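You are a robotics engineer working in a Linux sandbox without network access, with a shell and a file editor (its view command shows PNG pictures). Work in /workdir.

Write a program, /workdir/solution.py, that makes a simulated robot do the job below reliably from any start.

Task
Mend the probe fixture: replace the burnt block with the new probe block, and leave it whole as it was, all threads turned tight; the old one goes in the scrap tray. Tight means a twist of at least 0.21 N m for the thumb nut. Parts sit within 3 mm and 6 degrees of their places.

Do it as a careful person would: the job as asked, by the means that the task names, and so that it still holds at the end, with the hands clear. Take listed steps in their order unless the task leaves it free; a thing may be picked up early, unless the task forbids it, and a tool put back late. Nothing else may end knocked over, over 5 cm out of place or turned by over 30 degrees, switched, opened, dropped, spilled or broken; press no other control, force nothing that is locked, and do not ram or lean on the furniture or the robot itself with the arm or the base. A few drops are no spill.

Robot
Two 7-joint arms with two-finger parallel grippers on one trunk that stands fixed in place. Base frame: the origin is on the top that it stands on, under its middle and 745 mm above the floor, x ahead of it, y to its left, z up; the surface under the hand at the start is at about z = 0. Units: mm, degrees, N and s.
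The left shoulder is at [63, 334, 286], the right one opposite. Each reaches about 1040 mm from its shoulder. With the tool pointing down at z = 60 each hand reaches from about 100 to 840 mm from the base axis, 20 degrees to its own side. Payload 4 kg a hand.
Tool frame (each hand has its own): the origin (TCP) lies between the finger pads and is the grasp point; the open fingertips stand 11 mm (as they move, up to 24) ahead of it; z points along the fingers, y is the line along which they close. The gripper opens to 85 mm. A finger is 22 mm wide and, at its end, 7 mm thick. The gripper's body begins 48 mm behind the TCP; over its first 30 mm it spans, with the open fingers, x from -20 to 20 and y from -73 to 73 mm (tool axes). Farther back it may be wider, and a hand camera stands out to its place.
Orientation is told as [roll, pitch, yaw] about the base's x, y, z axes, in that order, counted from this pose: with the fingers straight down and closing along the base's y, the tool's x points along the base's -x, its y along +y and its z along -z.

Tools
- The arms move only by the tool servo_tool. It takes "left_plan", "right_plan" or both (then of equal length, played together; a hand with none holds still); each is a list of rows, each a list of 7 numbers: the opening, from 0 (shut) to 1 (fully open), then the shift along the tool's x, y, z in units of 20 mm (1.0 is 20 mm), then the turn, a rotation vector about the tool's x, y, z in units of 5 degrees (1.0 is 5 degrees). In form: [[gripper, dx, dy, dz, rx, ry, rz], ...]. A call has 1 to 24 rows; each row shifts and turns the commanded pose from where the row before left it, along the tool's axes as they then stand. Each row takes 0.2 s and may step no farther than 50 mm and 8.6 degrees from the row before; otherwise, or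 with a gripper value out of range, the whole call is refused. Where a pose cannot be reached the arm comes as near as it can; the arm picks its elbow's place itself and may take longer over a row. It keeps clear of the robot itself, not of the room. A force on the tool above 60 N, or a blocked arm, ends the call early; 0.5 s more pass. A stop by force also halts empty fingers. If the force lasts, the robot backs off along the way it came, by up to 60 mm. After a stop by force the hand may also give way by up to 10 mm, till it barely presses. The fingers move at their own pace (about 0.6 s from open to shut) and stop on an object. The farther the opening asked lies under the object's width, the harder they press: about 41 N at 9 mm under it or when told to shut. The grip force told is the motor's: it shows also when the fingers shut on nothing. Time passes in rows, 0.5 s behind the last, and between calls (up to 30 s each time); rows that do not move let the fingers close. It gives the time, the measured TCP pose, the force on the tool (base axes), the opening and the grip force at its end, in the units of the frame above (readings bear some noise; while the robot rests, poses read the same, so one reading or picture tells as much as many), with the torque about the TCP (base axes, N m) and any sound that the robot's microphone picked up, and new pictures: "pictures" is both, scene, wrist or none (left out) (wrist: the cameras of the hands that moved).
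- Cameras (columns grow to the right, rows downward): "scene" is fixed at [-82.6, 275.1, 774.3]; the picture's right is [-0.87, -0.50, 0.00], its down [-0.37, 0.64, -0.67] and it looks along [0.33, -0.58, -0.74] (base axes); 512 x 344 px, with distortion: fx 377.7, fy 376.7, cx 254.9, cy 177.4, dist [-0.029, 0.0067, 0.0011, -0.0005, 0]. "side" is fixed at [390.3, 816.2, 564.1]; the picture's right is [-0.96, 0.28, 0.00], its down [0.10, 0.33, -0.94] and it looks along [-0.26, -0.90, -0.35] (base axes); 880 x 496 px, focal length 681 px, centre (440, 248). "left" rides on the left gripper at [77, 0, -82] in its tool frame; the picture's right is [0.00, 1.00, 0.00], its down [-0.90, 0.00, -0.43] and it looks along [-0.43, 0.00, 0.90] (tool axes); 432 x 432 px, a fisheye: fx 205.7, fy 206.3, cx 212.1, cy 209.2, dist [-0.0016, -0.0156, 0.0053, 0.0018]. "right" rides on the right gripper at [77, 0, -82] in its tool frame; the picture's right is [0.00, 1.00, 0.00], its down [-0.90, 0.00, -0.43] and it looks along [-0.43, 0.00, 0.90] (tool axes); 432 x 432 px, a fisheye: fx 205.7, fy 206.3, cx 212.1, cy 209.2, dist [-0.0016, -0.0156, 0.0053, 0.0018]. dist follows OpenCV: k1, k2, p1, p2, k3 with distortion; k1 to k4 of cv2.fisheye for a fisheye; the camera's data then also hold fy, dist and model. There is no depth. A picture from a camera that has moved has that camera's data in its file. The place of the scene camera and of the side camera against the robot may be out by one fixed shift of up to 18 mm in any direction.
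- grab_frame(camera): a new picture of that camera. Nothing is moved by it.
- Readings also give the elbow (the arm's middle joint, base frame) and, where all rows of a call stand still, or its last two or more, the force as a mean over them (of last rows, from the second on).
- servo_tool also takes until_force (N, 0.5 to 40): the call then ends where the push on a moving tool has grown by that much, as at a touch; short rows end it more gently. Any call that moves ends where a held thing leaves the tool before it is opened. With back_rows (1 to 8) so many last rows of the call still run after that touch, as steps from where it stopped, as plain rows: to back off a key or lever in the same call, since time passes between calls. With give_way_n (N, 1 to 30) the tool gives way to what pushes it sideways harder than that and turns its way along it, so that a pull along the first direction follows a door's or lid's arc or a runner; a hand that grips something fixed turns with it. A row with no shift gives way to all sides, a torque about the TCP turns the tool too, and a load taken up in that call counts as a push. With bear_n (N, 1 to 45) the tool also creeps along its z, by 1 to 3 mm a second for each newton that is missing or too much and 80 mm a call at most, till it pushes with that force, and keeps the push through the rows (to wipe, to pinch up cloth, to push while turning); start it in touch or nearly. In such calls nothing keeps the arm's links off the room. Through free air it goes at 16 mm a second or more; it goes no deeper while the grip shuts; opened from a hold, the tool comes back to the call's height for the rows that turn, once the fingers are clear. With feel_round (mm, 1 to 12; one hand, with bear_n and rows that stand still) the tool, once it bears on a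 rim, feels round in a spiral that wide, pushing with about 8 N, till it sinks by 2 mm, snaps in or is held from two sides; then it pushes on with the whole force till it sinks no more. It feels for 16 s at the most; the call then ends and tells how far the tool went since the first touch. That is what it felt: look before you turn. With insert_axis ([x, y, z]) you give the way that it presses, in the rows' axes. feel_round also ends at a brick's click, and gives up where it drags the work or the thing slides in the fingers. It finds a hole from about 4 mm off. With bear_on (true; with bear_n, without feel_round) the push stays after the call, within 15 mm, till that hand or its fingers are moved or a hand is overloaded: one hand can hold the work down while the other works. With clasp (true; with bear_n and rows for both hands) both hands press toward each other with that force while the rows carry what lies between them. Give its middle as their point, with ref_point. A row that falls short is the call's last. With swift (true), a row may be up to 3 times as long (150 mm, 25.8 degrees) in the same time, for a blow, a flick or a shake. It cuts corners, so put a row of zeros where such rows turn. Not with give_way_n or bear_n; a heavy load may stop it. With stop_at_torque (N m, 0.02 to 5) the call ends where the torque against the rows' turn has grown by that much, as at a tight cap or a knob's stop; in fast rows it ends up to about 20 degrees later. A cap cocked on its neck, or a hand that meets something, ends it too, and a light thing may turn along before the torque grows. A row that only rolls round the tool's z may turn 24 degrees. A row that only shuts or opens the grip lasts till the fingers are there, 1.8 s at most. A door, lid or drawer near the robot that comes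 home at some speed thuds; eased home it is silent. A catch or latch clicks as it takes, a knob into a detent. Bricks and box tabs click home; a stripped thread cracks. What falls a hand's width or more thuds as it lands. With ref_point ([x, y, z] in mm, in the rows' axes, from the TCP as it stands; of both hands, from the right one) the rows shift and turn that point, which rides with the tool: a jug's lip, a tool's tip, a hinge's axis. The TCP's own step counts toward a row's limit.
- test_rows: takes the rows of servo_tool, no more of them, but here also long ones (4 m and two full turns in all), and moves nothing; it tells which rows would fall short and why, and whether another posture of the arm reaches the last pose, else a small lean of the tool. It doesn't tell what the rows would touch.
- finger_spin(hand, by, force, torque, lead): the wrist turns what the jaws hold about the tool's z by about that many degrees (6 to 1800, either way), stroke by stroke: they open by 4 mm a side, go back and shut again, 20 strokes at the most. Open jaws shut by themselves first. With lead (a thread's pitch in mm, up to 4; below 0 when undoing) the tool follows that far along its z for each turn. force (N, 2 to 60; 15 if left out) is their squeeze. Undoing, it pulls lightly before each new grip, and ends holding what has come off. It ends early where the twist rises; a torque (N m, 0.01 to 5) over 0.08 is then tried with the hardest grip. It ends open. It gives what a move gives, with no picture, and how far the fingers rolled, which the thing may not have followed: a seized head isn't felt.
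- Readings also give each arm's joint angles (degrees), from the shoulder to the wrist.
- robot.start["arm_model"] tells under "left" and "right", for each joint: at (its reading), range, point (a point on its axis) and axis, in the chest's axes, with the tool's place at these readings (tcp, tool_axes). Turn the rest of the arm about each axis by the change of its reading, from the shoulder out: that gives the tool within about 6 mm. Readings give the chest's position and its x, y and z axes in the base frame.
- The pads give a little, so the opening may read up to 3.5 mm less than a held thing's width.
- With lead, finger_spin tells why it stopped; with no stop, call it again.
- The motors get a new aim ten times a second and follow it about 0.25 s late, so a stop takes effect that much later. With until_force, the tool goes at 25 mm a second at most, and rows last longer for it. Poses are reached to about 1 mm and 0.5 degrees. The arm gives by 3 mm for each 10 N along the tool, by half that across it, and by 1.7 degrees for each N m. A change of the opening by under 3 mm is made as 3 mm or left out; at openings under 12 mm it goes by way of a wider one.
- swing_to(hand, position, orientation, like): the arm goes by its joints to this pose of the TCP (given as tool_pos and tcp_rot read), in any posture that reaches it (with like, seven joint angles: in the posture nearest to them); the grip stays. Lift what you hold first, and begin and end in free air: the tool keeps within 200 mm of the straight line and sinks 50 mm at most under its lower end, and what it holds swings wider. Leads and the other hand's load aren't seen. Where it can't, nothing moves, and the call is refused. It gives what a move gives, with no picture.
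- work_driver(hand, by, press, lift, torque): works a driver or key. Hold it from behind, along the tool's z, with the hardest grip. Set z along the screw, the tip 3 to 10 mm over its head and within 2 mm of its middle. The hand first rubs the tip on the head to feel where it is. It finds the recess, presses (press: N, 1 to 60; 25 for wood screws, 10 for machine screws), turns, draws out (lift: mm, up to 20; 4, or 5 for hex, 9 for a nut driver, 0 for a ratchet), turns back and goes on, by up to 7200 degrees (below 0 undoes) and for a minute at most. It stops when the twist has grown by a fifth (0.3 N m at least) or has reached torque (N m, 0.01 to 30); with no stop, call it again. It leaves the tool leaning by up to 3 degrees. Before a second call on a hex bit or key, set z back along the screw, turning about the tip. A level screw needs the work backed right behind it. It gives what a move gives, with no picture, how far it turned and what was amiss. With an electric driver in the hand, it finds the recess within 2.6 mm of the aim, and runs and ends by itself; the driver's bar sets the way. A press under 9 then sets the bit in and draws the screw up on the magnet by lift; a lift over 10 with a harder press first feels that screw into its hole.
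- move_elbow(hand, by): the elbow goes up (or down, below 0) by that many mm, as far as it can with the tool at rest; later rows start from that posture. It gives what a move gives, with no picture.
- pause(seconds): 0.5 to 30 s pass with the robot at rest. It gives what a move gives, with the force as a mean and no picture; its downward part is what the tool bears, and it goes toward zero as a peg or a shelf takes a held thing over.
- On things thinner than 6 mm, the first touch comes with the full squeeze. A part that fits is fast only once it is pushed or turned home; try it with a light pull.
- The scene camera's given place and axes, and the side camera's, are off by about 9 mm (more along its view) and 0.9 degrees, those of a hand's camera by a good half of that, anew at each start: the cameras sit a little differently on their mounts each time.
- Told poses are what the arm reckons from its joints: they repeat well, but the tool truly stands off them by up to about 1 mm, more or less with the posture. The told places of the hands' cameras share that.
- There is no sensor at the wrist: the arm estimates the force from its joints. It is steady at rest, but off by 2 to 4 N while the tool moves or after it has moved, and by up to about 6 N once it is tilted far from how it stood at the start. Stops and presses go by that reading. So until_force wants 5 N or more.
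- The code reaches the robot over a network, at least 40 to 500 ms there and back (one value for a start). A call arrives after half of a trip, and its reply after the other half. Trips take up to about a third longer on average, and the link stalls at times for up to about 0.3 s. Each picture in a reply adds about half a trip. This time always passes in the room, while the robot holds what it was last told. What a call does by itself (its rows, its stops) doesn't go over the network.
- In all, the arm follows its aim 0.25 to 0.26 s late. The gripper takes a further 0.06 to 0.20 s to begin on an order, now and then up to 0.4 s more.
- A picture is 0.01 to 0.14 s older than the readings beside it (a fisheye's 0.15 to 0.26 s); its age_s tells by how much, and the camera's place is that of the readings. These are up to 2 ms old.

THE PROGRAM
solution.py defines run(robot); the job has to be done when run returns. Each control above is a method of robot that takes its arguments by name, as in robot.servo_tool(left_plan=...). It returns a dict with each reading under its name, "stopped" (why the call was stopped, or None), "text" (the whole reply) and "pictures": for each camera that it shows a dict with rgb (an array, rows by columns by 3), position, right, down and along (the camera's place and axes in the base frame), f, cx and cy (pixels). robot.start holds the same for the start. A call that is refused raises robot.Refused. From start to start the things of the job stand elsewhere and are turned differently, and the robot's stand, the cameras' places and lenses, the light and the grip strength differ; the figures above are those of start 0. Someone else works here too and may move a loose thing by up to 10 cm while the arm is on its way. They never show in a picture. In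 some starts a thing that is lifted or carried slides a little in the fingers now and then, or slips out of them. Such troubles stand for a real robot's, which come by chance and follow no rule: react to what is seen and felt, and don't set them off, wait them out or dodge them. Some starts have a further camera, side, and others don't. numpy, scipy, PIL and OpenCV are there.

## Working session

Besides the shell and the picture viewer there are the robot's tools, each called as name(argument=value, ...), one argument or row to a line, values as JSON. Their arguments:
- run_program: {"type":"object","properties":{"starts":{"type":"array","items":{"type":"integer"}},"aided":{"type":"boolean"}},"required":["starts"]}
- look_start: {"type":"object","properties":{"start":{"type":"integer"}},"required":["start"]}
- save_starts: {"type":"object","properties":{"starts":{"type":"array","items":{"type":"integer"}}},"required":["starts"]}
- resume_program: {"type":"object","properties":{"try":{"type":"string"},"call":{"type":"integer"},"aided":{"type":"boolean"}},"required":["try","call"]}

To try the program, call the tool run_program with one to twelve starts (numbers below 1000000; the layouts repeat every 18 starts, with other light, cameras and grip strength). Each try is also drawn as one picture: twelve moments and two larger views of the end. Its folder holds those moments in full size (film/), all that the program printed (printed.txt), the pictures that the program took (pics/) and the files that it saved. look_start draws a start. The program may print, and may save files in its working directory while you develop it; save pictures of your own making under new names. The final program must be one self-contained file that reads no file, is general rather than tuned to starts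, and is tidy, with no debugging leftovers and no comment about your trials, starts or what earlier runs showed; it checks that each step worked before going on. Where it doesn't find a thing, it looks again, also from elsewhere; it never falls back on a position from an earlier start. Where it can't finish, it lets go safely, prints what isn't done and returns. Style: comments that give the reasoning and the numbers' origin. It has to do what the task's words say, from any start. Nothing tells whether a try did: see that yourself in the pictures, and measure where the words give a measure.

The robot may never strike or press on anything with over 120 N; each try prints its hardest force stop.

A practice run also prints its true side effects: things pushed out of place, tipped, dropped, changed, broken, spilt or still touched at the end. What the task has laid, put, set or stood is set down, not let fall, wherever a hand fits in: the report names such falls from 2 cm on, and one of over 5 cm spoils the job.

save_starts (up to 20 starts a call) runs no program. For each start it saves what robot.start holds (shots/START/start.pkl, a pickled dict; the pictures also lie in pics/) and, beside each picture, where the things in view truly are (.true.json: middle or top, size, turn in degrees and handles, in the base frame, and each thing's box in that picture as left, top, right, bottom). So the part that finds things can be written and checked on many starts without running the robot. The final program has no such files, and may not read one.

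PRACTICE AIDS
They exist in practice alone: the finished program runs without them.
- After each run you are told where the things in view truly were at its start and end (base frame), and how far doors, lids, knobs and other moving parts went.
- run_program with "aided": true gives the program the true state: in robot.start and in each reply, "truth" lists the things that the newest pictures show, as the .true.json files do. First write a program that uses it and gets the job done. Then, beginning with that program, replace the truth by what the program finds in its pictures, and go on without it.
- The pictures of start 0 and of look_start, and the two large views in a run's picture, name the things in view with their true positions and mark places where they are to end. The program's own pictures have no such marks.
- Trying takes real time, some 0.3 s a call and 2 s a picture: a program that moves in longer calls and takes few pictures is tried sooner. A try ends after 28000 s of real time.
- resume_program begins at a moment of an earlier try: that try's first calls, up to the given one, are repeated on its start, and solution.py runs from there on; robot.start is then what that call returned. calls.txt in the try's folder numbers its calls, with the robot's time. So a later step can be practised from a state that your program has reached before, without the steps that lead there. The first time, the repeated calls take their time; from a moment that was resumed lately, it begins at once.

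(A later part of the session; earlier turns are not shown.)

```bash
cd /workdir && cat src/p7_job.py
```

```text
# ---------------------------------------------------------------------------------------------
# The job.

TIP_GAP = 2.2    # the fingertips stay this far above a part's underside; the arm is true to 1 mm
NUT_GAP = 4.5    # at a nut they stay higher, as the probe pins stand 4 out of the plate
SPARE = 22.0     # the fingers open so much wider than a part, or half that where room is short
TOUCH = 9.0      # N; the force reading is off by up to 4
SNUG, TIGHT = 0.35, 0.42  # N m; the torque reading is off by up to 0.19, so 0.21 is surely reached
NEAR = 20.0      # the last so many mm to a grip run square to the part's top, however it leans
CARRYING = 24    # mm a row; at 120 mm/s a part that slips out doesn't go far
PATIENCE = 2400  # s, about three times what all the moves add up to; a trouble after that ends the job
FLIP = -44, 40   # leans that just keep the hand off the mat; a nut tips onto its rim from 67 degrees on
LEAD = NUT_PITCH / 360


def pinch(shape, lean, gap=TIP_GAP):
    """The tool's pose, in a shape's frame, that holds it by its middle. A finger is 22 wide."""
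    tip = fingertip(shape.size[1] - shape.disc)  # a nut is 1 mm less across its flats
    sin, cos = np.sin(np.radians(lean)), np.cos(np.radians(lean))
    return hand_down(0.7 * tip * sin, 0, max(gap, TIP_GAP + 11 * abs(sin)) + tip * cos, 0, lean)


class Job(Bench):

    # -- Planning

    def grips(self, thing, upright=False):
        """(cost, tool pose in the thing's frame). Leaning and gripping off the middle extend the reach."""
        shape = thing.shape
        # A block on its side is taken above its pins, which reach up to 26.
        gap = {NUT: NUT_GAP, NUT_RIM: 8, BLOCK_SIDE: 29, BLOCK_OVER: 16, PLATE_SIDE: 30}.get(shape, TIP_GAP)
        if shape in NUTS:
            leans, shifts = (0,) if upright else (0, 20, -20, 38, -40), (0,)
        else:
            leans = (0, 10, -10, 20, -20) + (() if shape in ON_EDGE else (30, -30, -40))
            shifts = (0, 15, -15, 30, -30, 45, -45)
        # A part that lies astray may need a shallower grip, to clear what it lies on.
        lifts = (0, 2.5, 5) if thing.place == "astray" and gap < 20 else (0,)
        for spin, lean, shift, lift in itertools.product(shape.symmetry, leans, shifts, lifts):
            grip = flat(0, 0, lift, spin) @ pinch(shape, lean, gap).moved([shift, 0, 0])
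            yield abs(lean) / 12 + abs(shift) / 12 + lift / 2, grip

    def targets(self, thing):
        """(cost, pose) of the ways in which a thing may be let go in its home."""
        if thing.home == "tray":  # a block has 19 to spare at each end and 34 at each side
            return [(abs(x) / 20 + abs(y) / 20, self.tray.pose @ flat(x, y, TRAY_FLOOR, spin))
                    for x in (0, 10, -10) for y in (0, 12, -12) for spin in (0, 180)]
        # The plate goes back the way round that it was, if that can be done.
        home = self.seat(thing).moved(NUT_TRAVEL * LEAD * UP * (thing.shape is NUT))
        return [(4.0 * bool(spin and thing is self.plate), home.spun(spin)) for spin in thing.shape.symmetry]

    def fits(self, points, heights, bodies):
        """Whether the points are all above a height map and these bodies, none of which is 120 high."""
        z = points[:, 2]
        return (z >= self.room.read(heights, points)).all() and headroom(points[z < 120], bodies) >= 0

    def opening(self, thing, tool):
        """How wide the fingers may open around the thing in this pose; 0 if the hand has no room there."""
        width, bodies = thing.shape.size[1], self.bodies(but=thing)
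        tool = tool.moved(2 * UP * (thing.place == "hand"))  # a measured grip may be out by that much
        for spare, heights in ((SPARE, self.room.fixed), (SPARE / 2, self.room.fixed), (SPARE / 3, self.room.snug)):
            if self.fits(tool(np.vstack([hand_points(width), hand_points(width + spare)])), heights, bodies):
                return width + spare
        return 0

    def effort(self, arm, thing, tool):
        """The arm's strain in a pose and a cost for a tight spot; infinite if the hand can't stand there."""
        strain = arm.strain(tool)
        opening = strain < np.inf and self.opening(thing, tool)
        return strain + (thing.shape.size[1] + SPARE - opening) / 5 if opening else np.inf

    def ways_home(self, arm, thing, pose, limit):
        """The cheapest (cost, grip) by which an arm takes a thing from a pose straight home."""
        (costs, targets), ways = zip(*self.targets(thing)), []
        for cost, grip in self.grips(thing, upright=True):
            if (strain := arm.strain(pose @ grip)) < np.inf:
                strains = arm.strain(Pose.stack([target @ grip for target in targets])) + costs
                ways += [(cost + strain + strains[i], cost + costs[i], grip, targets[i])
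                         for i in np.argsort(strains)[:4] if strains[i] < np.inf]
        at_source, found = functools.cache(lambda grip: self.effort(arm, thing, pose @ grip)), {}
        for _, cost, grip, target in sorted(ways, key=first):
            if len(found) < limit and grip not in found and at_source(grip) < np.inf:
                if (effort := self.effort(arm, thing, target @ grip)) < np.inf:
                    found[grip] = cost + at_source(grip) + effort
        return [(cost, grip) for grip, cost in found.items()]

    def spots(self, thing, arms, count=12):
        """(cost, pose) of the best bare places within reach of these arms: near the fixture, with room around."""
        leeway = self.room.leeway(self.bodies(but=thing))
        middles = self.room.cells[::4, ::4].reshape(-1, 3)
        outward = middles - self.fixture.p
        cost = norm(outward) / 150 + np.maximum(130 - self.room.read(self.room.openness, middles), 0) / 40
        for arm in arms:
            cost += np.where(arm.stretch(middles) < 1, 2 * arm.stretch(middles) ** 4, np.inf)
        if thing in self.nuts:  # one that slips rolls on the way it was carried, so that shall not be to the edge
            way = middles - self.seat(thing).p
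            cost += norm(way) / 150 + np.maximum(-way[:, 0], 0) / 40
        for other in self.things:  # one shall not lie on the other's way to the fixture
            if other is not thing and other.place == "mat" and not (other.shape.disc and thing.shape.disc):
                way = other.pose.p - self.fixture.p
                apart = np.minimum(np.abs(wrap(bearing(outward) - bearing(way))), 90)
                cost += np.maximum(110 - np.minimum(norm(outward), norm(way)) * np.sin(np.radians(apart)), 0) / 110
        for stop in thing.stops:
            cost += 4 * (norm(middles - stop) < 70)
        middles, cost = middles[cost < np.inf], cost[cost < np.inf]
        half, options = thing.upright.half, []
        for yaw in [0] if thing.shape.disc else range(0, 180, 15):
            axis = flat(0, 0, 0, yaw)(np.linspace(-1, 1, 7)[:, None] * [half[0] - half[1], 0, 0])
            room = self.room.read(leeway, middles[:, None] + axis).min(1) - half[1]
            total = np.where(room > 12, cost + np.maximum(45 - room, 0) / 10, np.inf)
            for _ in range(count if thing.shape.disc else 3):
                if len(total) and total.min() < np.inf:
                    best = np.argmin(total)
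                    options.append((total[best], flat(*middles[best], yaw)))
                    total[norm(middles - middles[best]) < 40] = np.inf
        return sorted(options, key=first)[:count]

    def stations(self, arm, thing):
        """(cost, pose) of places where this arm may set a thing down for an arm to take it home from."""
        options = []
        if thing.shape in (NUT_OVER, NUT_RIM):  # it is only carried to where it can be turned over
            spots = self.roomy_spots(arm, thing, FLIP[0]) if thing.shape is NUT_OVER else self.spots(thing, [arm])
            if not spots:  # or to where the other arm can take it
                thing.unfit.add(arm)
                spots = self.spots(thing, self.arms)
            return [(cost, spot.spun(spin)) for cost, spot, *_ in spots for spin in thing.shape.symmetry]
        if thing.shape in ON_EDGE:
            # A block tips off its side or its pins from 23 degrees on, so it is let go leaning by 35.
            leaning = Pose([0, thing.shape.height / 3, 0], turn([35, 0, 0])) @ Pose([0, thing.shape.half[1], 0])
            return [(cost, spot.spun(spin) @ leaning)
                    for cost, spot in self.spots(thing, [arm], 20) for spin in (0, 180)]
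        for taker in self.arms:
            for cost, spot in self.spots(thing, {arm, taker}):
                for onward, _ in self.ways_home(taker, thing, spot, 1):
                    total = cost + onward + self.change(taker, arm) + 4 * (taker in thing.unfit)
                    options += [(total, spot.spun(spin)) for spin in thing.shape.symmetry]
        return options

    def leanings(self, arm, place, lean, heights):
        """(cost, keys) of the ways for the hand to lean so far over a nut in this place on the mat.

        The keys are an upright hover, a leaning one and the pose at the nut.
        """
        ways, load = [], [hand_points(40)]
        heights = heights[1:]  # a leaning hand stands far out, so the robot's own body counts too
        lows = [flat(*place, yaw) @ pinch(NUT_OVER, lean) for yaw in range(0, 360, 15)]
        for low, strain in zip(lows, arm.strain(Pose.stack(lows))):
            if strain < 5 and self.room.clearance(heights, load, low) > 0:
                keys = [self.above(hand_down(*low.p[:2], 60, low.yaw), load, heights), low.moved(30 * UP), low]
                sweep = Pose.stack(between(keys[0], keys[:2], 10, 8))
                if arm.strain(sweep).max() < 5 and self.room.clearance(heights, load, sweep).min() > 3:
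                    ways.append((strain + arm.strain(keys[0]), keys))
        return ways

    def roomy_spots(self, arm, nut, lean):
        """(cost, pose, leanings) of the best few places where the hand can lean so far, best with many ways to."""
        heights, found = self.heights(but=nut), []
        for cost, spot in self.spots(nut, [arm], 150):
            if len(found) < 8 and (ways := self.leanings(arm, spot.p, lean, heights)):
                found.append((cost + min(ways, key=first)[0] + 4 / len(ways), spot, ways))
        return found

    def change(self, arm, before):
        """The cost of changing arms."""
        return 0 if arm is before else 1 if arm.calibrated else 1.5

    def carry(self, arm, thing, grip, options, before=()):
        """The best of these (cost, pose) options that the arm can carry the thing to, with the way to a hover over it.

        The way begins where the arm is, or at the end of the keys before it.
        """
        start, load, heights = (before or [arm.aim])[-1], load_of(thing.shape, grip), self.heights(but=thing)
        costs = [cost + self.effort(arm, thing, pose @ grip) + abs(arm.twist(pose @ grip) - arm.twist(start)) / 300
                 for cost, pose in options]
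        for index in [i for i in np.argsort(costs) if costs[i] < np.inf][:3 if before else 8]:
            pose = options[index][1]
            # Only from above its rim does the camera see all of the tray.
            hover = self.above(pose @ grip, load, heights, TRAY.height + 8 if self.in_tray(thing.shape, pose) else 12)
            if keys := Roadmap(arm, self.room, heights, load, start, hover).way(before, [pose @ grip]):
                return index, keys
        return None, None

    # -- Picking up

    def approach(self, thing, goal):
        """Chooses arm and grip, if possible one that serves the whole way, and hovers over the thing.

        Gives the grip, or None if no hand can take the thing anywhere.
        """
        choices, screwed = [], thing.place in ("fixture", "stud")
        for arm in self.arms:
            extra = self.change(arm, self.active) + 4 * (arm in thing.unfit)
            if goal != "mat" and thing.shape is thing.upright:
                choices += [(cost + extra, arm, grip, True) for cost, grip in self.ways_home(arm, thing, thing.pose, 8)]
            # Setting the thing down on the way is dear, but better than a poor grip.
            efforts = sorted(((cost + self.effort(arm, thing, thing.pose @ grip), grip)
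                              for cost, grip in self.grips(thing, upright=screwed)), key=first)
            detour = (3 if thing.home == "fixture" else 6) + 3 * len(thing.stops) + extra
            choices += [(cost + detour, arm, grip, False) for cost, grip in efforts[:8] if cost < np.inf]
        stations = functools.cache(lambda arm: self.stations(arm, thing))

        def rank(choice):  # a grip that has failed isn't the first to be tried again
            return choice[0] + 4 * sum(max(tool.gap(thing.pose @ choice[2])) < 12 for tool in thing.tried)

        for _, arm, grip, direct in sorted(choices, key=rank):
            self.use(arm)
            self.calibrate(arm)
            tool = thing.pose @ grip
            arm.opening = self.opening(thing, tool)
            near = thing.pose @ grip.moved(NEAR * UP)
            hover = self.hover(arm, near, 0 if thing.shape in ON_EDGE else thing.shape.reach / 2)
            if keys := self.route(arm, hover, then=[near, tool]):
                lifted = self.above(tool, load_of(thing.shape, grip), self.heights(but=thing))
                options = self.targets(thing) if direct else stations(arm)
                if self.carry(arm, thing, grip, options, [*keys, near, tool, lifted])[1]:
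                    thing.direct = direct
                    thing.tried.append(tool)
                    arm.follow(keys)
                    return grip
        return None

    def shoves(self, thing):
        """(cost, whether it is a push, the fingertips' place, their way) of moves that may get a thing to lie better.

        A part on edge is pushed 5 under its top, so that it tips onto its underside; the fingers start
        at least 5 away. A flat one is drawn along by its top, which the pads hold better than the mat does.
        """
        shape, pose = thing.shape, thing.pose
        tips = {NUT_RIM: (0, 180), BLOCK_SIDE: (270,), BLOCK_OVER: (90, 270), PLATE_SIDE: (90, 270)}.get(shape, ())
        places = (0,) if thing in self.nuts else (-50, 50)  # clear of a block's pins
        for x, yaw in itertools.product(places, range(0, 360, 45)):
            own, way = (turn([0, 0, angle])[:, 0] for angle in (yaw, yaw + pose.yaw))
            if yaw in tips:  # a nut that is tipped away from its collar lands upside down
                edge = pose([x, 0, shape.height] - own * shape.size / 2)
                yield -10 * (yaw != 180), True, edge - 19 * way - 5 * UP, (30 if shape is NUT_RIM else 45) * way
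            if shape is not NUT_RIM:
                yield from ((length / 70, False, pose([x, 0, shape.height]), length * way) for length in (30, 70))

    def shove(self, thing):
        """Moves a thing with the shut fingers, toward open mat if it can. False if no hand has room for that."""
< truncated lines 243-366 >
...f} mm on the {thing.name}")
        held = thing.pose.inverse() @ arm.pose
        if thing.shape.disc:  # from here on a nut's axes are the hand's
            held, grip = (flat(0, 0, 0, -pose.yaw) @ pose for pose in (held, grip))
        # The fingers centre the thing and square it up; only its place along them is as seen.
        thing.grip = Pose(held.p * [1, 0, 1], grip.R)
        self.lift(arm, thing)

    def lift(self, arm, thing):
        """Lifts the gripped thing to a hover, slowly as long as it may be on a stud or caught."""
        source, start, thing.place, thing.tried = thing.place, arm.aim, "hand", []
        hover = self.hover(arm, start)
        if source == "mat":
            thing.stops.append(thing.pose.p)
        elif arm.feel_to(hover.moved(-10 * UP), 15):
            arm.feel_to(start, TOUCH)
            arm.grip(arm.width + SPARE / 2)
            threaded = thing.shape is NUT and norm(thing.pose.p - self.seat(thing).p) < 12
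            thing.place = "stud" if threaded else source if source == "fixture" else None
            raise Trouble(f"the {thing.name} does not come free")
        arm.follow([hover])

    # -- Threads

    def stroke_range(self, arm, nut):
        """How far the hand can roll on its stud, clockwise and anticlockwise of where it is.

        The span is a multiple of 30 degrees, so that the fingers meet the nut's twelve flats.
        """
        limits = []
        for way in (-1, 1):
            angles = list(itertools.takewhile(
                lambda a: abs(arm.twist(arm.aim) + a) < 140 and self.effort(arm, nut, arm.aim.spun(a)) < np.inf,
                range(way * 10, way * 181, way * 10)))
            confirmed = (a for a in angles[::-1] if arm.obstacle([arm.aim.spun(a / 2), arm.aim.spun(a)]) is None)
            limits.append(next(confirmed, 0))
        span = min((limits[1] - limits[0]) // 30 * 30, 180)
        if span < 60:
            nut.unfit.add(arm)
            raise Trouble("the hand has no room to turn the nut")
        low = np.clip(-arm.twist(arm.aim) - span / 2, limits[0], limits[1] - span)
        return low, low + span

    def stroke(self, arm, angle, rise, squeeze, back=True, **options):
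        """Shuts on the nut and turns it, then opens and turns back. Gives why it stopped, if it did."""
        arm.opening = NUT.size[1] - squeeze
        rows = arm.still() + arm.roll(angle, rise)
        if back:
            arm.opening = NUT.size[1] + SPARE / 2
            rows += arm.still() + arm.roll(-angle)
        return arm.play(rows, **options)

    def unscrew(self, arm, nut):
        """Turns a nut off its thread and ends holding it."""
        low, high = self.stroke_range(arm, nut)
        arm.play(arm.roll(low))
        nut.place, left = "stud", max(NUT_TRAVEL - (nut.pose.p[2] - SEAT[NUT]) / LEAD, 0)
        # Most of a turn too many does no harm, as the free nut spins on the stud's tip.
        count = int(np.ceil((left + 250) / (high - low)))
        for i in range(count):
            rise = LEAD * np.clip(left - i * (high - low), 0, high - low)
            stopped = self.stroke(arm, high - low, rise, 14, back=i < count - 1)
            if stopped:
                raise Trouble(stopped)
            nut.pose = nut.pose.moved(rise * UP)

    def tighten(self, arm):
        """Turns the nut by small steps with the hardest grip. Once it is tight, gives the highest twist read.

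        At rest the torque reads steadily. The hand may slip before it reads enough; that shows as the
        nut's corners push the fingers apart. In 45 degrees they then ride over a whole flat, and even
        with a squeeze of 30 N and no friction that takes 0.23 N m, as a flat is 7.8 wide.
        """
        arm.grip(0)
        widths, twists = [arm.width], [0.0]
        while len(twists) <= 15 and max(twists[:-1], default=0) < TIGHT:  # one step more for a margin
            arm.play(arm.roll(-3))
            widths.append(arm.width)
            twists.append(arm.reading("ft_torque")[2])
        slipped = (widths - np.minimum.accumulate(widths)).max() > 0.75
        debug("tight", max(twists), slipped, len(twists))
        return max(twists) if slipped or max(twists) >= TIGHT else None

    def screw_on(self, arm, nut):
        """Turns the nut, which rests on its stud's tip, down and tight."""
        lowest = SEAT[NUT] + NUT_GAP + fingertip(NUT.size[1] - 1)
        centre = hand_down(*nut.pose.p[:2], lowest + NUT_TRAVEL * LEAD, arm.aim.yaw)
        arm.follow([centre])
        low, high = self.stroke_range(arm, nut)
        arm.play(arm.roll(high))
        arm.grip(NUT.size[1] - 7)
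        if not self.holds(arm, nut):
            nut.place = None
            raise Trouble("the nut has not stayed on its stud")
        turned, twist = 0, None
        while twist is None:
            if turned > 1.5 * NUT_TRAVEL:
                raise Trouble("the nut turns and turns without coming tight")
            # At first the hand sinks 1 mm more than the thread, to press the nut into its start.
            sink = np.clip(arm.aim.p[2] - lowest, 0, (high - low) * LEAD + (turned < 300))
            stopped = self.stroke(arm, low - high, -sink, 7, stop_at_torque=SNUG)
            if stopped and "torque" not in stopped:
                raise Trouble(stopped)
            angle = (centre.yaw + high - arm.pose.yaw + 20) % 360 - 20
            turned += angle if stopped else high - low
            nut.pose = self.seat(nut).moved(max(NUT_TRAVEL - turned, 0) * LEAD * UP)
            if stopped or turned > NUT_TRAVEL + 200:
                if stopped:  # a stop may also be the reading's noise; back by whole flats, and try it
                    arm.grip(NUT.size[1] + SPARE / 2)
                    arm.play(arm.roll(angle // 30 * 30))
                twist = self.tighten(arm)
                debug("turned", turned, twist is not None)
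                arm.grip(NUT.size[1] + SPARE / 2)
                if twist is None:
                    turned += 45
                    arm.follow(arm.arc(arm.aim, centre.spun(high).at_height(max(arm.aim.p[2], lowest))))
        if turned < NUT_TRAVEL - 450:
            raise Trouble(f"the nut jammed after {turned:.0f} degrees")
        nut.pose, nut.place = self.seat(nut), "fixture"
        print(f"The thumb nut has come tight; the twist read up to {twist:.2f} N m.")

    # -- Putting down

    def measure_grip(self, arm, thing):
        """Measures how the thing sits in the fingers. Gives the picture, with the thing left out."""
        view = arm.look()
        if not self.holds(arm, thing):
            raise Trouble(f"the {thing.name} has slipped out")
        # A long part may slide between the fingers and tip about the line along which they close.
        # A nut, held by its middle, only sinks; left free to tip, its fit would take the chamfer for the rim.
        spread, starts = [6, 1.5, 3, 1, 5, 1.5], itertools.product((0, 8, -8), (0, 5), (0, 9, -9))
        if thing.shape.disc:
            spread, starts = [0, 1, 3, 0, 0, 0], [(0, 0, 0), (0, 5, 0)]
        fits = []
        for shift, drop, tip in starts:
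            guess = view.tool.nudged([shift, 0, drop, 0, tip, 0]) @ thing.grip.inverse()
            fits.append(fit_pose([view], thing.shape, guess, spread))
            if fits[-1][1] > 0.75:
                break
        pose, agree = max(fits, key=lambda fit: fit[1])
        change = (view.tool @ thing.grip.inverse()).inverse() @ pose; debug("grip", thing.name, np.round(change.p, 1), np.round(turn_of(change.R), 1), round(agree, 2), len(fits))
        if agree > 0.5:
            thing.grip = pose.inverse() @ view.tool
        view.clear &= ~view.cover((view.tool @ thing.grip.inverse())(thing.shape.hull), 4)
        return view

    def underside(self, arm, thing):
        return (arm.pose @ thing.grip.inverse()).p[2]

    def let_go(self, arm, thing, pose, place):
        arm.grip(max(self.opening(thing, arm.aim), arm.width + SPARE / 3))
        thing.pose, thing.place = pose, place

    def rise(self, arm, least=25):
        """Lifts the hand clear. While a part is lost that is higher than it can lean on the fixture."""
        if any(thing.place is None for thing in self.things):
            least = max(least, 125 - arm.aim.p[2])
        arm.follow([self.hover(arm, arm.aim, least)])

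    def lower_onto(self, arm, thing, target):
        """Lowers the held thing till it touches. Gives how far above the target that was."""
        tool = target @ thing.grip
        arm.follow([tool.at_height(max(self.hover(arm, tool, 10).p[2], arm.aim.p[2]))])
        arm.feel_to(tool.moved(-5 * UP), TOUCH)
        return self.underside(arm, thing) - target.p[2]

    def set_aside(self, arm, thing):
        """Sets the held thing on bare mat, where an arm can take it home from."""
        anywhere = [(cost, spot.spun(spin))
                    for cost, spot in self.spots(thing, [arm], 24) for spin in thing.shape.symmetry]
        for options in (self.stations(arm, thing), anywhere):
            index, keys = self.carry(arm, thing, thing.grip, options)
            if keys:
                break
        else:
            raise Trouble(f"there is no room to set the {thing.name} down")
        arm.follow(keys, CARRYING)
        spot = options[index][1]
        self.review(self.measure_grip(arm, thing))
        # The thinnest thing that it could land on is the plate, with 10.
        if headroom(spot(thing.shape.hull), self.bodies(), 5) < 0 or self.lower_onto(arm, thing, spot) > 7:
            thing.stops.append(spot.p)
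            raise Trouble(f"something lies where the {thing.name} was to go")
        self.let_go(arm, thing, spot, None if thing.shape in ON_EDGE else "mat")  # from its edge it rolls or tips
        if spot.tilt > 10:
            arm.feel_to(arm.aim.moved(NEAR * spot.R[:, 2]), 15)
        self.rise(arm)
        if thing.place:
            self.remeasure(thing, self.look(arm))

    def put_home(self, arm, thing):
        index, keys = self.carry(arm, thing, thing.grip, self.targets(thing))
        if keys is None:
            thing.direct = False
            return
        arm.follow(keys, CARRYING)
        view = self.measure_grip(arm, thing)
        if thing.home == "fixture":
            self.remeasure_fixture(view)
        elif not self.remeasure(self.tray, view):
            print("The scrap tray is not where it was last seen.")
            return
        target = self.targets(thing)[index][1]
        if self.effort(arm, thing, target @ thing.grip) == np.inf:
            thing.direct = False
            raise Trouble(f"the {thing.name} has slid in the fingers and is gripped anew")
        short = self.lower_onto(arm, thing, target)
        debug("short", round(short, 1))
        for options in ({}, {"feel_round": 4}):  # it may stand on a stud's tip or on the shoulder under it
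            if short > 2.5 and thing.home == "fixture":
                arm.press(**options)
                short = self.underside(arm, thing) - target.p[2]
                debug("felt", round(short, 1))
        if short > (2.5 if thing.home == "fixture" else 6):
            thing.direct = False
            raise Trouble(f"the {thing.name} does not go all the way down and is gripped anew")
        self.let_go(arm, thing, target, "stud" if thing.shape is NUT else thing.home)
        if thing.shape is NUT:
            self.screw_on(arm, thing)
        self.rise(arm)
        pose, agree = fit_pose([self.look(arm)], thing.shape, thing.pose, [2, 2, 2, 1, 1, 2])
        debug("check", thing.name, np.round((thing.pose.inverse() @ pose).p, 1), np.round(thing.pose.gap(pose), 1), round(agree, 2))
        if thing.shape is not NUT and (agree < 0.4 or norm(pose.p - thing.pose.p) > 5):
            thing.place = None
            raise Trouble(f"the {thing.name} is not seen where it was put")

    # -- The whole

    def back_off(self, thing):
        """After a trouble: takes stock of what the hand holds, and lifts it clear."""
        arm = self.active
        if thing.place == "hand" and not self.holds(arm, thing):
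            thing.pose, thing.place = arm.pose @ thing.grip.inverse(), None
        if thing.place != "hand":
            arm.grip(max(arm.opening, arm.width + SPARE / 2 * (arm.width > arm.opening + 2)))
        self.rise(arm, least=0)

    def bring(self, thing, goal):
        """Gets a thing to the mat or its home, whatever befalls it on the way."""
        troubles = []
        for _ in range(30):
            if thing.place == goal:
                print(f"The {thing.name} is {'in' if goal == 'tray' else 'on'} the {goal}.")
                return
            try:
                if goal == "tray" and self.tray.place is None:
                    self.search(self.tray)
                elif thing.place is None:
                    self.search(thing)
                elif thing.place != "hand":
                    self.pick(thing, goal)
                elif thing.direct:
                    self.put_home(self.active, thing)
                else:
                    self.set_aside(self.active, thing)
            except Trouble as trouble:
                print(f"Trouble with the {thing.name}: {trouble}.")
                with contextlib.suppress(Trouble):
                    self.back_off(thing)
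                troubles.append(str(trouble))
                if troubles.count(str(trouble)) == 5 or self.link.readings["time"] > PATIENCE:
                    break
        raise Trouble(f"the {thing.name} could not be brought to the {goal}")

    def mend(self):
        self.survey()
        for thing in (*self.nuts, self.plate):
            self.bring(thing, "mat")
        for thing in (self.burnt, self.fresh, self.plate, *self.nuts):
            self.bring(thing, thing.home)

    def finish(self):
        """Leaves the hand empty and clear. A part that is still held is set down, if need be right below."""
        arm, thing = self.active, self.held
        if thing:
            with contextlib.suppress(Trouble):
                self.set_aside(arm, thing)
        with contextlib.suppress(Trouble):
            if self.held:
                arm.feel_to(arm.aim.at_height(0), TOUCH)
                self.let_go(arm, thing, arm.pose @ thing.grip.inverse(), "astray")
            if arm:
                self.rise(arm)
                self.retire(arm)


def run(robot):
    job = Job(robot)
    try:
        job.mend()
    except Exception as trouble:  # whatever went wrong, the hands still have to let go and get clear
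        debug(__import__("traceback").format_exc())
        print(f"Giving up: {trouble}.")
    job.finish()
    undone = [thing for thing in job.things if thing.home and thing.place != thing.home]
    for thing in undone:
        print(f"Not done: the {thing.name} has not been {'tightened' if thing.shape is NUT else 'put in its place'}.")
    if not undone:
        print("The fixture is mended.")
```

```bash
cd /workdir && sed -n 240,370p src/p7_job.py
```

```text
    def shove(self, thing):
        """Moves a thing with the shut fingers, toward open mat if it can. False if no hand has room for that."""
        bodies, hull, options = self.bodies(but=thing), thing.pose(thing.shape.hull), []
        in_reach = np.min([arm.stretch(self.room.cells) for arm in self.arms], 0) < 0.9
        to_open = self.room.depth(~in_reach | (self.room.leeway(bodies) < 55))
        for cost, push, place, way in self.shoves(thing):
            blocked = headroom(np.vstack([hull + way / 2, hull + way]), bodies, -1) < -4
            deeper = self.room.read(self.room.snug, hull + way).max() > self.room.read(self.room.snug, hull).max()
            cost += self.room.read(to_open, hull.mean(0) + way) / 10 + 5 * blocked + 10 * deeper
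            for side, lean in itertools.product(range(0, 360, 90), (0, 25, -25)):
                # Leaning fingers touch with an edge, 11 from their middle.
                start = hand_down(*place, bearing(way) + side, lean) @ Pose([-11 * np.sign(lean), 0, -fingertip(0)])
                end = start.moved(way)
                strains = [arm.strain(start) + arm.strain(end) + self.change(arm, self.active) for arm in self.arms]
                if min(strains) == np.inf or push and lean and side % 180 == 0:
                    continue
                swept = np.vstack([pose(hand_points(0)) for pose in between(start, [start, end], 8, 1)])
                if self.fits(swept, self.room.snug, bodies):
                    options += [(cost + abs(lean) / 25 + strain, arm, push, start, end)
                                for strain, arm in zip(strains, self.arms) if strain < np.inf]
        for _, arm, push, start, end in sorted(options, key=first)[:16]:
            self.use(arm)
            self.calibrate(arm)
            arm.opening = 0
            if keys := self.route(arm, self.hover(arm, start), then=[start, end]):
                break
        else:
            return False
        arm.follow(keys)
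        thing.place = None
        if push and not arm.feel_to(start, TOUCH):
            arm.feel_to(end, TOUCH)
            arm.feel_to(arm.aim.toward(start, 0.2), TOUCH)
        elif not push and arm.feel_to(start.moved(-6 * UP), 6):
            arm.press(between(arm.aim, [arm.aim.moved(end.p - start.p)], 5, 5))
        self.rise(arm)
        return True

    def first_way(self, ways, opening):
        """Of these (cost, arm, keys), the cheapest that the robot confirms, with the way to its first key; or None."""
        for _, arm, keys in sorted(ways, key=first)[:16]:
            self.use(arm)
            self.calibrate(arm)
            arm.opening = opening
            if way := self.route(arm, keys[0], then=keys[1:]):
                return arm, keys, way
        return None

    def stand_up(self, nut):
        """Stands a nut that lies upside down on its rim, to be pushed over. False if no hand has room to begin.

        The hand grips it leaning one way, and lets it go leaning the other.
        """
        heights, before = self.heights(but=nut), nut.pose.p
        found = self.first_way([(cost + self.change(arm, self.active), arm, keys) for arm in self.arms
                                for cost, keys in self.leanings(arm, before, FLIP[0], heights)], NUT.size[1] + SPARE / 2)
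        if not found:
            return False
        arm, keys, way = found
        arm.follow(way)
        if not self.remeasure(nut, self.look(arm)):
            return True
        upright, hover, low = (key.moved(nut.pose.p - before) for key in keys)
        arm.follow([hover])
        if not arm.feel_to(low, TOUCH):
            arm.grip(NUT.size[1] - 12)
        nut.grip, nut.place, nut.direct = nut.pose.inverse() @ arm.pose, "hand" if self.holds(arm, nut) else None, False
        arm.follow([hover, hover, upright])
        ways = [(cost + strain + norm(spot.p - before) / 150, arm, keys)
                for cost, spot, leanings in self.roomy_spots(arm, nut, FLIP[1]) for strain, keys in leanings]
        if nut.place and (found := self.first_way(ways, arm.opening)):
            _, (upright, hover, low), way = found
            arm.follow([*way, upright, hover], CARRYING)
            arm.feel_to(low.moved(-6 * UP), TOUCH)
            arm.grip(NUT.size[1] + SPARE / 2)
            nut.pose, nut.place = arm.pose @ nut.grip.inverse(), None
            arm.follow([hover, hover, upright])
        return True

    def holds(self, arm, thing):
        """The pads give, so the opening reads up to 3.5 under the width. On its side, a block's pins may add 14."""
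        return -5.5 < arm.width - thing.shape.size[1] < 3 + 14 * (thing.shape is BLOCK_SIDE)

    def pick(self, thing, goal):
        """Grips a thing and lifts it, or moves it so that this can be done next."""
        if thing.shape is NUT_RIM and self.shove(thing):
            return
        if thing.shape is NUT_OVER and thing.place == "mat" and self.stand_up(thing):
            return
        on_fixture = thing.place in ("fixture", "stud")
        grip = self.approach(thing, goal) if on_fixture or len(thing.tried) < 4 else None
        if grip is None:
            thing.tried = []
            if on_fixture or not self.shove(thing):
                if thing.place == "astray":
                    thing.place = None
                    if thing.pose.p[2] > 20:
                        thing.decoys.append(thing.pose.p)
                raise Trouble(f"no hand can get at the {thing.name}")
            return
        arm, view = self.active, self.look(self.active)
        if on_fixture:
            self.remeasure_fixture(view)
        elif not self.remeasure(thing, view):
            print(f"The {thing.name} is not where it was last seen.")
            return
        self.review(view)
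        near, tool = thing.pose @ grip.moved(NEAR * UP), thing.pose @ grip
        arm.follow([near.at_height(arm.aim.p[2])])
        if arm.feel_to(tool, TOUCH, via=[near]):
            if thing.place != "astray" or arm.pose.p[2] > tool.p[2] + 5:
                thing.place = thing.place if on_fixture else None
                raise Trouble(f"a finger met something on the way down to the {thing.name}")
            arm.follow([arm.aim.moved(1.5 * UP)])  # that is what it lies on; its height was only judged by eye
        if on_fixture and thing.shape is NUT:
            self.unscrew(arm, thing)
        else:
            if thing.place == "mat":
                pose, agree = measure(self.look(arm), thing.shape, thing.pose)
                debug("between", round(agree, 2), np.round(pose.gap(thing.pose), 1))
                if agree < 0.35 or norm(pose.p - thing.pose.p) > 5:
                    raise Trouble(f"the {thing.name} is no longer between the fingers")
            arm.grip(thing.shape.size[1] - 12)  # 9 under the width gives the hardest squeeze
        if not self.holds(arm, thing):
            thing.place = None
            raise Trouble(f"the fingers closed to {arm.width:.0f} mm on the {thing.name}")
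        held = thing.pose.inverse() @ arm.pose
        if thing.shape.disc:  # from here on a nut's axes are the hand's
            held, grip = (flat(0, 0, 0, -pose.yaw) @ pose for pose in (held, grip))
        # The fingers centre the thing and square it up; only its place along them is as seen.
```

```bash
cd /workdir && cat src/p6_bench.py
```

```text
# ---------------------------------------------------------------------------------------------
# What is on the bench, how to get a hand somewhere, and how to find things.

class Bench:
    def __init__(self, robot):
        self.link = Link(robot)
        self.arms = [Arm(self.link, "left"), Arm(self.link, "right")]
        self.room = Room([arm.shoulder for arm in self.arms])
        self.fixture = self.active = None
        self.base_views = []  # pictures of the fixture that serve to calibrate the cameras
        self.nuts = [Thing("thumb nut", NUT, "fixture") for _ in range(2)]
        self.nuts[0].stud, self.nuts[1].stud = -STUD_X, STUD_X
        self.plate = Thing("guide plate", PLATE, "fixture")
        self.burnt = Thing("burnt block", BLOCK, "tray")
        self.fresh = Thing("probe block", BLOCK, "fixture")
        self.tray = Thing("scrap tray", TRAY)
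        self.things = [*self.nuts, self.plate, self.burnt, self.fresh, self.tray]

    def seat(self, thing):
        return self.fixture @ Pose([thing.stud, 0, SEAT[thing.shape]])

    def bodies(self, but=None):
        """Shape and pose of all that is known to stand on the bench."""
        bodies = [(thing.shape, thing.pose) for thing in self.things
                  if thing is not but and thing.place not in (None, "hand")]
        if self.fixture:
            bodies += [(BASE, self.fixture), (PEDESTAL, self.fixture)]
            bodies += [(STUD, self.fixture @ Pose([x, 0, 0])) for x in (-STUD_X, STUD_X)]
        return bodies

    def heights(self, but=None):
        return self.room.heights(self.bodies(but))

    @property
    def held(self):
        return next((thing for thing in self.things if thing.place == "hand"), None)

    def load(self, arm):
        if self.held and arm is self.active:
            return load_of(self.held.shape, self.held.grip)
        return [hand_points(round(arm.opening))]

    # -- Getting about

    def above(self, pose, load, heights, least=12):
        """The pose raised till the load is 10 above the height maps."""
        return pose.moved(max(least, 10 - self.room.clearance(heights, load, pose)) * UP)

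    def hover(self, arm, pose, least=12):
        """The same for an arm with what it holds now."""
        return self.above(pose, self.load(arm), self.heights(), least)

    def route(self, arm, goal, then=()):
        """Keys of a way to a pose from which the arm can go on through the others, or None."""
        arm.raise_elbow()
        return Roadmap(arm, self.room, self.heights(), self.load(arm), arm.aim, goal).way(then=then)

    def lookout(self, arm):
        """A pose higher than anything on the bench, as near before the arm's own shoulder as its elbow has room."""
        poses = [hand_down(290, arm.side * y, 370, 0) for y in range(300, -1, -50)]
        return next((pose for pose in poses if arm.elbow_room(pose) > 5), poses[-1])

    def retire(self, arm):
        keys = self.route(arm, self.lookout(arm))
        if keys is None:
            raise Trouble(f"the {arm.name} arm finds no way back")
        arm.follow(keys)

    def use(self, arm):
        """Only one arm works at a time; the other is parked."""
        for other in self.arms:
            if other is not arm and not other.parked:
                self.retire(other)
                other.park()
        self.active = arm

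    def move_fixture(self, pose):
        """Corrects the fixture's pose, and with it that of the parts on it."""
        for thing in self.things:
            if thing.place in ("fixture", "stud"):
                thing.pose = pose @ self.fixture.inverse() @ thing.pose
        self.fixture = pose

    # -- Looking

    def take_in(self, views):
        for view in views:
            self.room.take_in(view, self.bodies())
        for arm in self.arms:
            arm.wall = arm.side * (self.room.walls[arm.side > 0] - arm.shoulder[1])

    def look(self, arm):
        view = arm.look()
        if self.held:
            view.clear &= ~view.cover((view.tool @ self.held.grip.inverse())(self.held.shape.hull), 4)
        return view

    def watch(self, arm, point, distance, count=1, slant=0):
        """Pictures of a point from about this distance and slant, each from another side that the hand gets to."""
        offsets = range(-210, 211, 70)
        poses = [hand_down(point[0] + x, point[1] + y, z, yaw) for x in offsets for y in offsets
                 for z in distance - np.array([130, 85, 40]) for yaw in range(0, 360, 30)]
        stack = Pose.stack(poses)
        x, y, z = (np.einsum("nij,ni->nj", stack.R, point - stack.p) - CAMERA).T
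        # The camera sees well from 35 degrees toward the fingers to 20 away from them.
        cost = (((np.degrees(np.arctan2(x, z)) + 10) / 25) ** 2 + (np.degrees(np.arctan2(y, z)) / 35) ** 2
                + (np.maximum(slant - np.degrees(np.arctan2(np.hypot(x, y), z)), 0) / 8) ** 2
                + ((norm(np.c_[x, y, z]) - distance) / 70) ** 2 + arm.strain(stack))
        heights, load, views = self.heights(), self.load(arm), []
        for _ in range(count + 4):
            order = np.argsort(cost + np.abs(arm.twist(stack) - arm.twist(arm.aim)) / 400)
            best = next((i for i in order[cost[order] < 7] if self.room.clearance(heights, load, poses[i]) > 12), None)
            if best is None or len(views) == count:
                break
            keys = self.route(arm, poses[best])
            alike = np.exp(-(wrap(stack.yaw - poses[best].yaw) / 50) ** 2)
            cost += 5 * alike * (1 if keys else norm(stack.p - poses[best].p) < 100)
            if keys:
                with contextlib.suppress(Trouble):  # a picture from short of the place serves as well
                    arm.follow(keys)
                views.append(self.look(arm))
        return views

    def calibrate(self, arm):
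        """Measures the arm's camera against the fixture, once."""
        if not arm.calibrated:
            known = any(other.calibrated for other in self.arms)
            self.base_views += self.watch(arm, self.fixture.p, 230, 3 if known else 4)
            views = [view for view in self.base_views if view.arm is arm]
            fixture, agree = calibrate(views, self.fixture, 0.1 if known else 30) if views else (None, 0)
            debug("calibrated", arm.name, len(views), round(agree, 2), np.round(arm.mount, 1), fixture and np.round(fixture.p, 1))
            if len(views) < 3 - known or agree < 0.55:
                raise Trouble("the fixture can't be measured well enough")
            self.move_fixture(fixture)
            arm.calibrated = True

    def spot(self, thing, view, centre, radius):
        """How sure the picture shows the thing on the mat near a centre, and its pose; None if it doesn't."""
        guesses = match(view, thing.shape, 0, centre, radius, view.covers(self.bodies(but=thing)), count=3)
        fits = [(score, *measure(view, thing.shape, guess)) for score, guess in guesses if score > 0.3]
        return max([(score + agree, pose) for score, pose, agree in fits if agree > 0.45], key=first, default=None)

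    def note(self, thing, pose, place):
        """Records a pose, turned as near to the one before as the thing's symmetry allows."""
        if thing.pose is not None and thing.shape not in ON_EDGE:
            turned = wrap(thing.pose.yaw - pose.yaw)
            pose = pose @ flat(0, 0, 0, turned if thing.shape.disc else turned - wrap(turned, 180))
        thing.pose, thing.place = pose, place

    def find(self, thing, views):
        """Looks all over the mat in these pictures. True if the thing is in one of them."""
        sights = [self.spot(thing, view, view.camera.p, min(1.6 * view.camera.p[2], 600)) for view in views]
        if any(sights):
            self.note(thing, max(filter(None, sights), key=first)[1], "mat")
        return any(sights)

    def mat_at(self, thing, view):
        """For those points of the thing that the picture should show, whether it shows mat instead."""
        pixels = view.project(thing.pose(thing.shape.inner))
        seen = view.sample(~view.covers(self.bodies(but=thing)), pixels) > 0.9
        return view.sample(view.classes["green"] & ~view.classes["yellow"], pixels[seen]) > 0.5

    def review(self, view):
        """Keeps track of things that someone has moved, which is by 100 mm at most."""
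        for thing in self.things:
            if thing.place == "mat" and norm(thing.pose.p - view.camera.p) < 450:
                mat = self.mat_at(thing, view)
                if len(mat) > 0.4 * len(thing.shape.inner) and mat.mean() > 0.15:
                    sight = self.spot(thing, view, thing.pose.p, 140)
                    if sight and norm(sight[1].p - thing.pose.p) > 4:
                        debug("review", thing.name, np.round(thing.pose.p), np.round(sight[1].p))
                        self.note(thing, sight[1], "mat")
        self.take_in([view])

    def remeasure(self, thing, view):
        """Measures a loose thing from close by. False if it isn't where and as it was."""
        shape, before, astray = thing.shape, thing.pose, thing.place == "astray"
        pose, agree = fit_pose([view], shape, before, [2, 2, 1, 1, 1, 2]) if astray else measure(view, shape, before)
        debug("remeasure", thing.name, round(agree, 2), np.round(before.gap(pose), 1))
        if shape.disc and not astray:
            flipped = NUT_OVER if shape is NUT else NUT
            other = measure(view, flipped, before)
            debug("flipped", round(other[1], 2))
            if other[1] > max(agree + 0.2, 0.75):
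                thing.shape, (pose, agree) = flipped, other
        if agree > 0.6:
            self.note(thing, pose, thing.place)
        elif astray and self.mat_at(thing, view).sum() < len(shape.inner) / 2:
            return True  # its edges don't show against a pale part
        elif not astray and (sight := self.spot(thing, view, before.p, 140)):
            self.note(thing, sight[1], "mat")
        else:
            thing.place = None
            return False
        distance, angle = before.gap(thing.pose)
        return distance < 14 and angle < 8 and thing.shape is shape

    def remeasure_fixture(self, view):
        """The arm errs by up to 1 mm with its posture, so the base is measured anew from each."""
        pose, agree = measure(view, BASE, self.fixture, (3, 2))
        debug("fixture", round(agree, 2), np.round(self.fixture.gap(pose), 1))
        if agree > 0.5 and norm(pose.p - self.fixture.p) < 4:
            self.move_fixture(pose)

    # -- Finding a part that has fallen

    def evidence(self, thing, view):
        """1 where a picture has the thing's colour, less for glare and -1 for the rest; 0 where that tells nothing."""
        others, colour = self.bodies(but=thing), thing.shape.colour
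        own = view.classes[colour] if thing in self.nuts else ndimage.binary_fill_holes(view.classes[colour])
        alike = view.covers([body for body in others if body[0].colour == colour], 4)
        if thing is self.plate:  # the leaflet and the arms are as white as it is
            alike |= own & ~self.room.read(self.room.in_sight(view.camera.p), view.ground())
        evidence = np.where(own, 1, np.float32(-1))
        if thing in self.nuts:  # glare may bleach a nut's top, but leaves some yellow within 12 pixels
            glare = view.bleached & ~own & (ndimage.distance_transform_edt(~own | alike) < 12)
            evidence[glare & ~view.covers([body for body in others if body[0] in SEAT], 4)] = 0.7
        return evidence * ~alike

    def strangers(self, thing, view):
        """Middles of the patches of about the thing's colour and size that are neither print nor a known thing."""
        cells, in_sight, middles = self.room.cells + 15 * UP, self.room.in_sight(view.camera.p), []
        evidence = view.sample(self.evidence(thing, view), view.project(cells))
        share = self.room.CELL ** 2 / np.prod(thing.shape.size[:2])  # of the thing's top that a cell makes up
        for patches in (evidence > 0.8, evidence > 0):  # without and with glare
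            labels, count = ndimage.label(ndimage.binary_dilation(patches))
            shown = patches & in_sight
            whole, seen = (share * np.bincount(labels[part], minlength=count + 1) for part in (patches, shown))
            middles += [cells[shown & (labels == i)].mean(0) for i in np.flatnonzero((seen > 0.2) & (whole < 4))]
        return middles

    def examine_nut(self, nut, views, centre):
        """How a nut lies near a centre, or None. Its outline gives its axis; its edges tell which way up it is."""
        pose, filled, own, around = locate(views, [self.evidence(nut, view) for view in views], NUT_OVER, centre)
        debug("locate", np.round(pose.p, 1), round(pose.tilt), round(filled, 2), round(own, 2), round(around, 2))
        head = pose @ Pose(NUT_OVER.height / 2 * UP, turn([180 * (pose.tilt > 90), 0, 0]))
        fits = []
        for shape, R in itertools.product((NUT, NUT_OVER), (np.eye(3), head.R)):
            guess = Pose(head.p, R) @ Pose((NUT_OVER.height / 2 - shape.height) * UP)
            fits.append((*fit_pose(views, shape, guess, [4, 4, 4, 8, 8, 0])[::-1], shape))
        debug("fitted", [(round(agree, 2), round(fitted.p[2]), round(fitted.tilt)) for agree, fitted, _ in fits])
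        agree, fitted, shape = max(fits, key=first)
        if agree > 0.75 and fitted.tilt < 50 and filled > 0.3:
            nut.shape = shape
            return fitted
        if filled < 0.2 or own < 0.3 or filled + own < 0.75 or around > 0.2:
            return None  # it is something white, or a corner of something larger
        if head.tilt > 60:
            nut.shape = NUT_RIM
            return flat(*head.p[:2], max(head.p[2] - NUT_RIM.height / 2, 0), bearing(pose.R[:, 2]))
        nut.shape = NUT  # on a pale part its edges don't show; which way up it is will be seen on the mat
        return head @ Pose((NUT_OVER.height / 2 - NUT.height) * UP)

    def examine_box(self, thing, views, centre):
        """How a block or the plate lies near a centre, or None. Its outline gives its pose but for which face is up."""
        shape = thing.upright
        pose, filled, own, around = locate(views, [self.evidence(thing, view) for view in views], shape, centre)
        debug("locate", thing.name, np.round(pose.p, 1), round(pose.yaw), round(pose.tilt), round(filled, 2), round(own, 2), round(around, 2))
        if filled < 0.2 or own < 0.6 or around > 0.3:
            return None
        faces = [pose, pose.nudged([0, 0, shape.height, 180, 0, 0])]
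        pose = max(faces, key=lambda face: roughness(views, face) if shape is BLOCK else -face.tilt)
        debug("faces", [(round(face.tilt), round(roughness(views, face), 3)) for face in faces])
        if pose.tilt > 157:  # on its pins a block stands level, or tips by 45 degrees onto an edge
            thing.shape = BLOCK_OVER
            return pose.nudged([0, 0, shape.reach, 180, 0, 0])
        if abs(pose.R[2, 1]) > 0.65 or pose.tilt > 90:
            thing.shape = ON_SIDE[shape]
            pose = pose.nudged([0, 0, 0, 0, 0, 180 * (pose.R[2, 1] > 0)])
            return pose.nudged([0, shape.half[1], shape.height / 2, 90, 0, 0])
        fitted, agree = fit_pose(views, shape, pose, [4, 4, 4, 6, 3, 3])
        debug("fitted", np.round(fitted.p, 1), round(fitted.yaw), round(fitted.tilt, 1), round(agree, 2))
        pose = fitted if agree > 0.45 else pose
        burnt = shape is BLOCK and np.mean([is_burnt(view, pose) for view in views]) > 0.5
        return pose if burnt == (thing is self.burnt) else None

    def examine(self, thing, views, centre):
        """Works out from several sides how the thing lies near a centre. False if it isn't there."""
        pose = (self.examine_nut if thing in self.nuts else self.examine_box)(thing, views, centre)
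        if pose is None:
            return False
        hull = pose(thing.shape.hull)
        afloat = min(hull[:, 2].min(), headroom(hull, self.bodies(but=thing), 8)) > 15
        if afloat or self.room.read(self.room.snug, hull.mean(0)) > 60:  # that is print on the leaflet or a carton
            return False
        self.note(thing, pose, "astray")
        if self.in_tray(thing.shape, pose):
            thing.place = "tray" if thing.home == "tray" else "astray"
        elif pose.tilt < (10 if thing.shape.disc else 3) and thing.shape not in ON_EDGE:
            off_seat, angle = self.seat(thing).gap(pose)
            if pose.p[2] < 4:
                self.note(thing, flat(*pose.p[:2], 0, pose.yaw), "mat")
            elif not thing.shape.disc and off_seat < 3.5 and abs(wrap(angle, 180)) < 3:
                self.note(thing, self.seat(thing), "fixture")
        return True

    def in_tray(self, shape, pose):
        return pose.p[2] < TRAY.height / 2 and TRAY.outside(self.tray.pose.inverse()(pose(shape.hull))).max() < 0

    def search(self, thing):
        """Looks for a lost thing from above, first where it was and then all along the bench."""
        thing.place, examined = None, list(thing.decoys)
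        thing.shape = thing.upright
        last = (thing.pose or self.fixture).p * [1, 1, 0]
        posts = [np.array([x, y, 0]) for x in (120, 300) for y in self.fixture.p[1] + np.arange(-450, 451, 180)]
        posts = [(last, 300)] + [(post, 380) for post in sorted([last, *posts], key=lambda post: norm(post - last))]
        for arm in [self.active] + [arm for arm in self.arms if arm is not self.active and not self.held]:
            self.use(arm)
            self.calibrate(arm)
            for view in itertools.chain.from_iterable(self.watch(arm, *post) for post in posts):
                if thing is self.tray or thing.pose is None:  # it can't have fallen
                    if self.find(thing, [view]):
                        return
                    continue
                self.review(view)
                for centre in sorted(self.strangers(thing, view), key=lambda centre: norm(centre - last)):
                    if all(norm(centre - other) > 30 for other in examined):
                        views = self.watch(arm, centre, 240, 3, slant=28)
                        examined += [centre] * (len(views) == 3)
                        if views and self.examine(thing, views + [view] * (len(views) < 3), centre):
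                            return
        raise Trouble(f"the {thing.name} is nowhere to be seen")

    def find_fixture(self, views):
        sights = []
        for view in views:
            score, guess = match(view, BASE, 0, view.camera.p, 600)[0]
            pose, agree = measure(view, BASE, guess)
            if score > 0.4 and agree > 0.5:
                sights.append((score + agree, pose, view))
        if sights:
            self.fixture = max(sights, key=first)[1]
        return [view for _, _, view in sights]

    def survey(self):
        """Finds the fixture, the new block and the tray, maps the bench and calibrates the cameras."""
        views = [View(self.link.readings["pictures"][arm.name], arm) for arm in self.arms
                 if arm.name in self.link.readings["pictures"]]
        for arm in self.arms:
            # A hand may start lower than the leaflet's ridge, so it first rises as far as it can.
            out = norm(arm.wrist(arm.aim)[:2])
            top = np.sqrt(max(720 ** 2 - out ** 2, 0)) + arm.shoulder[2] - WRIST
            raised = arm.aim.at_height(max(arm.aim.p[2], min(top, 350)))
            arm.follow([raised, raised] + arm.arc(raised, self.lookout(arm)))
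            views.append(arm.look())
        self.find_fixture(views[-2:])
        for arm, y in itertools.product(self.arms, (100, 450)):
            if self.fixture is None:
                arm.follow(arm.arc(arm.aim, hand_down(290, arm.side * y, 370, 0)))
                views.append(arm.look())
                self.find_fixture(views[-1:])
                arm.follow(arm.arc(arm.aim, self.lookout(arm)))
        if self.fixture is None:
            raise Trouble("the fixture is nowhere to be seen")
        self.take_in(views)

        # An arm next to the fixture can't fold far enough to stand on it; the other one begins.
        arm = min(self.arms, key=lambda arm: max(arm.stretch(self.seat(nut).p) for nut in self.nuts))
        self.use(arm)
        views = views[-2:] + self.watch(arm, self.fixture.p, 400)
        self.base_views = self.find_fixture(views)
        for thing in (*self.nuts, self.plate, self.burnt):
            thing.pose, thing.place = self.seat(thing), "fixture"
        for thing in (self.fresh, self.tray):
            self.find(thing, views)
        self.take_in(views)
        self.calibrate(arm)
        for thing in (self.fresh, self.tray):
            if not self.find(thing, views + self.base_views[-4:]):
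                self.search(thing)
        self.take_in(self.base_views)
```

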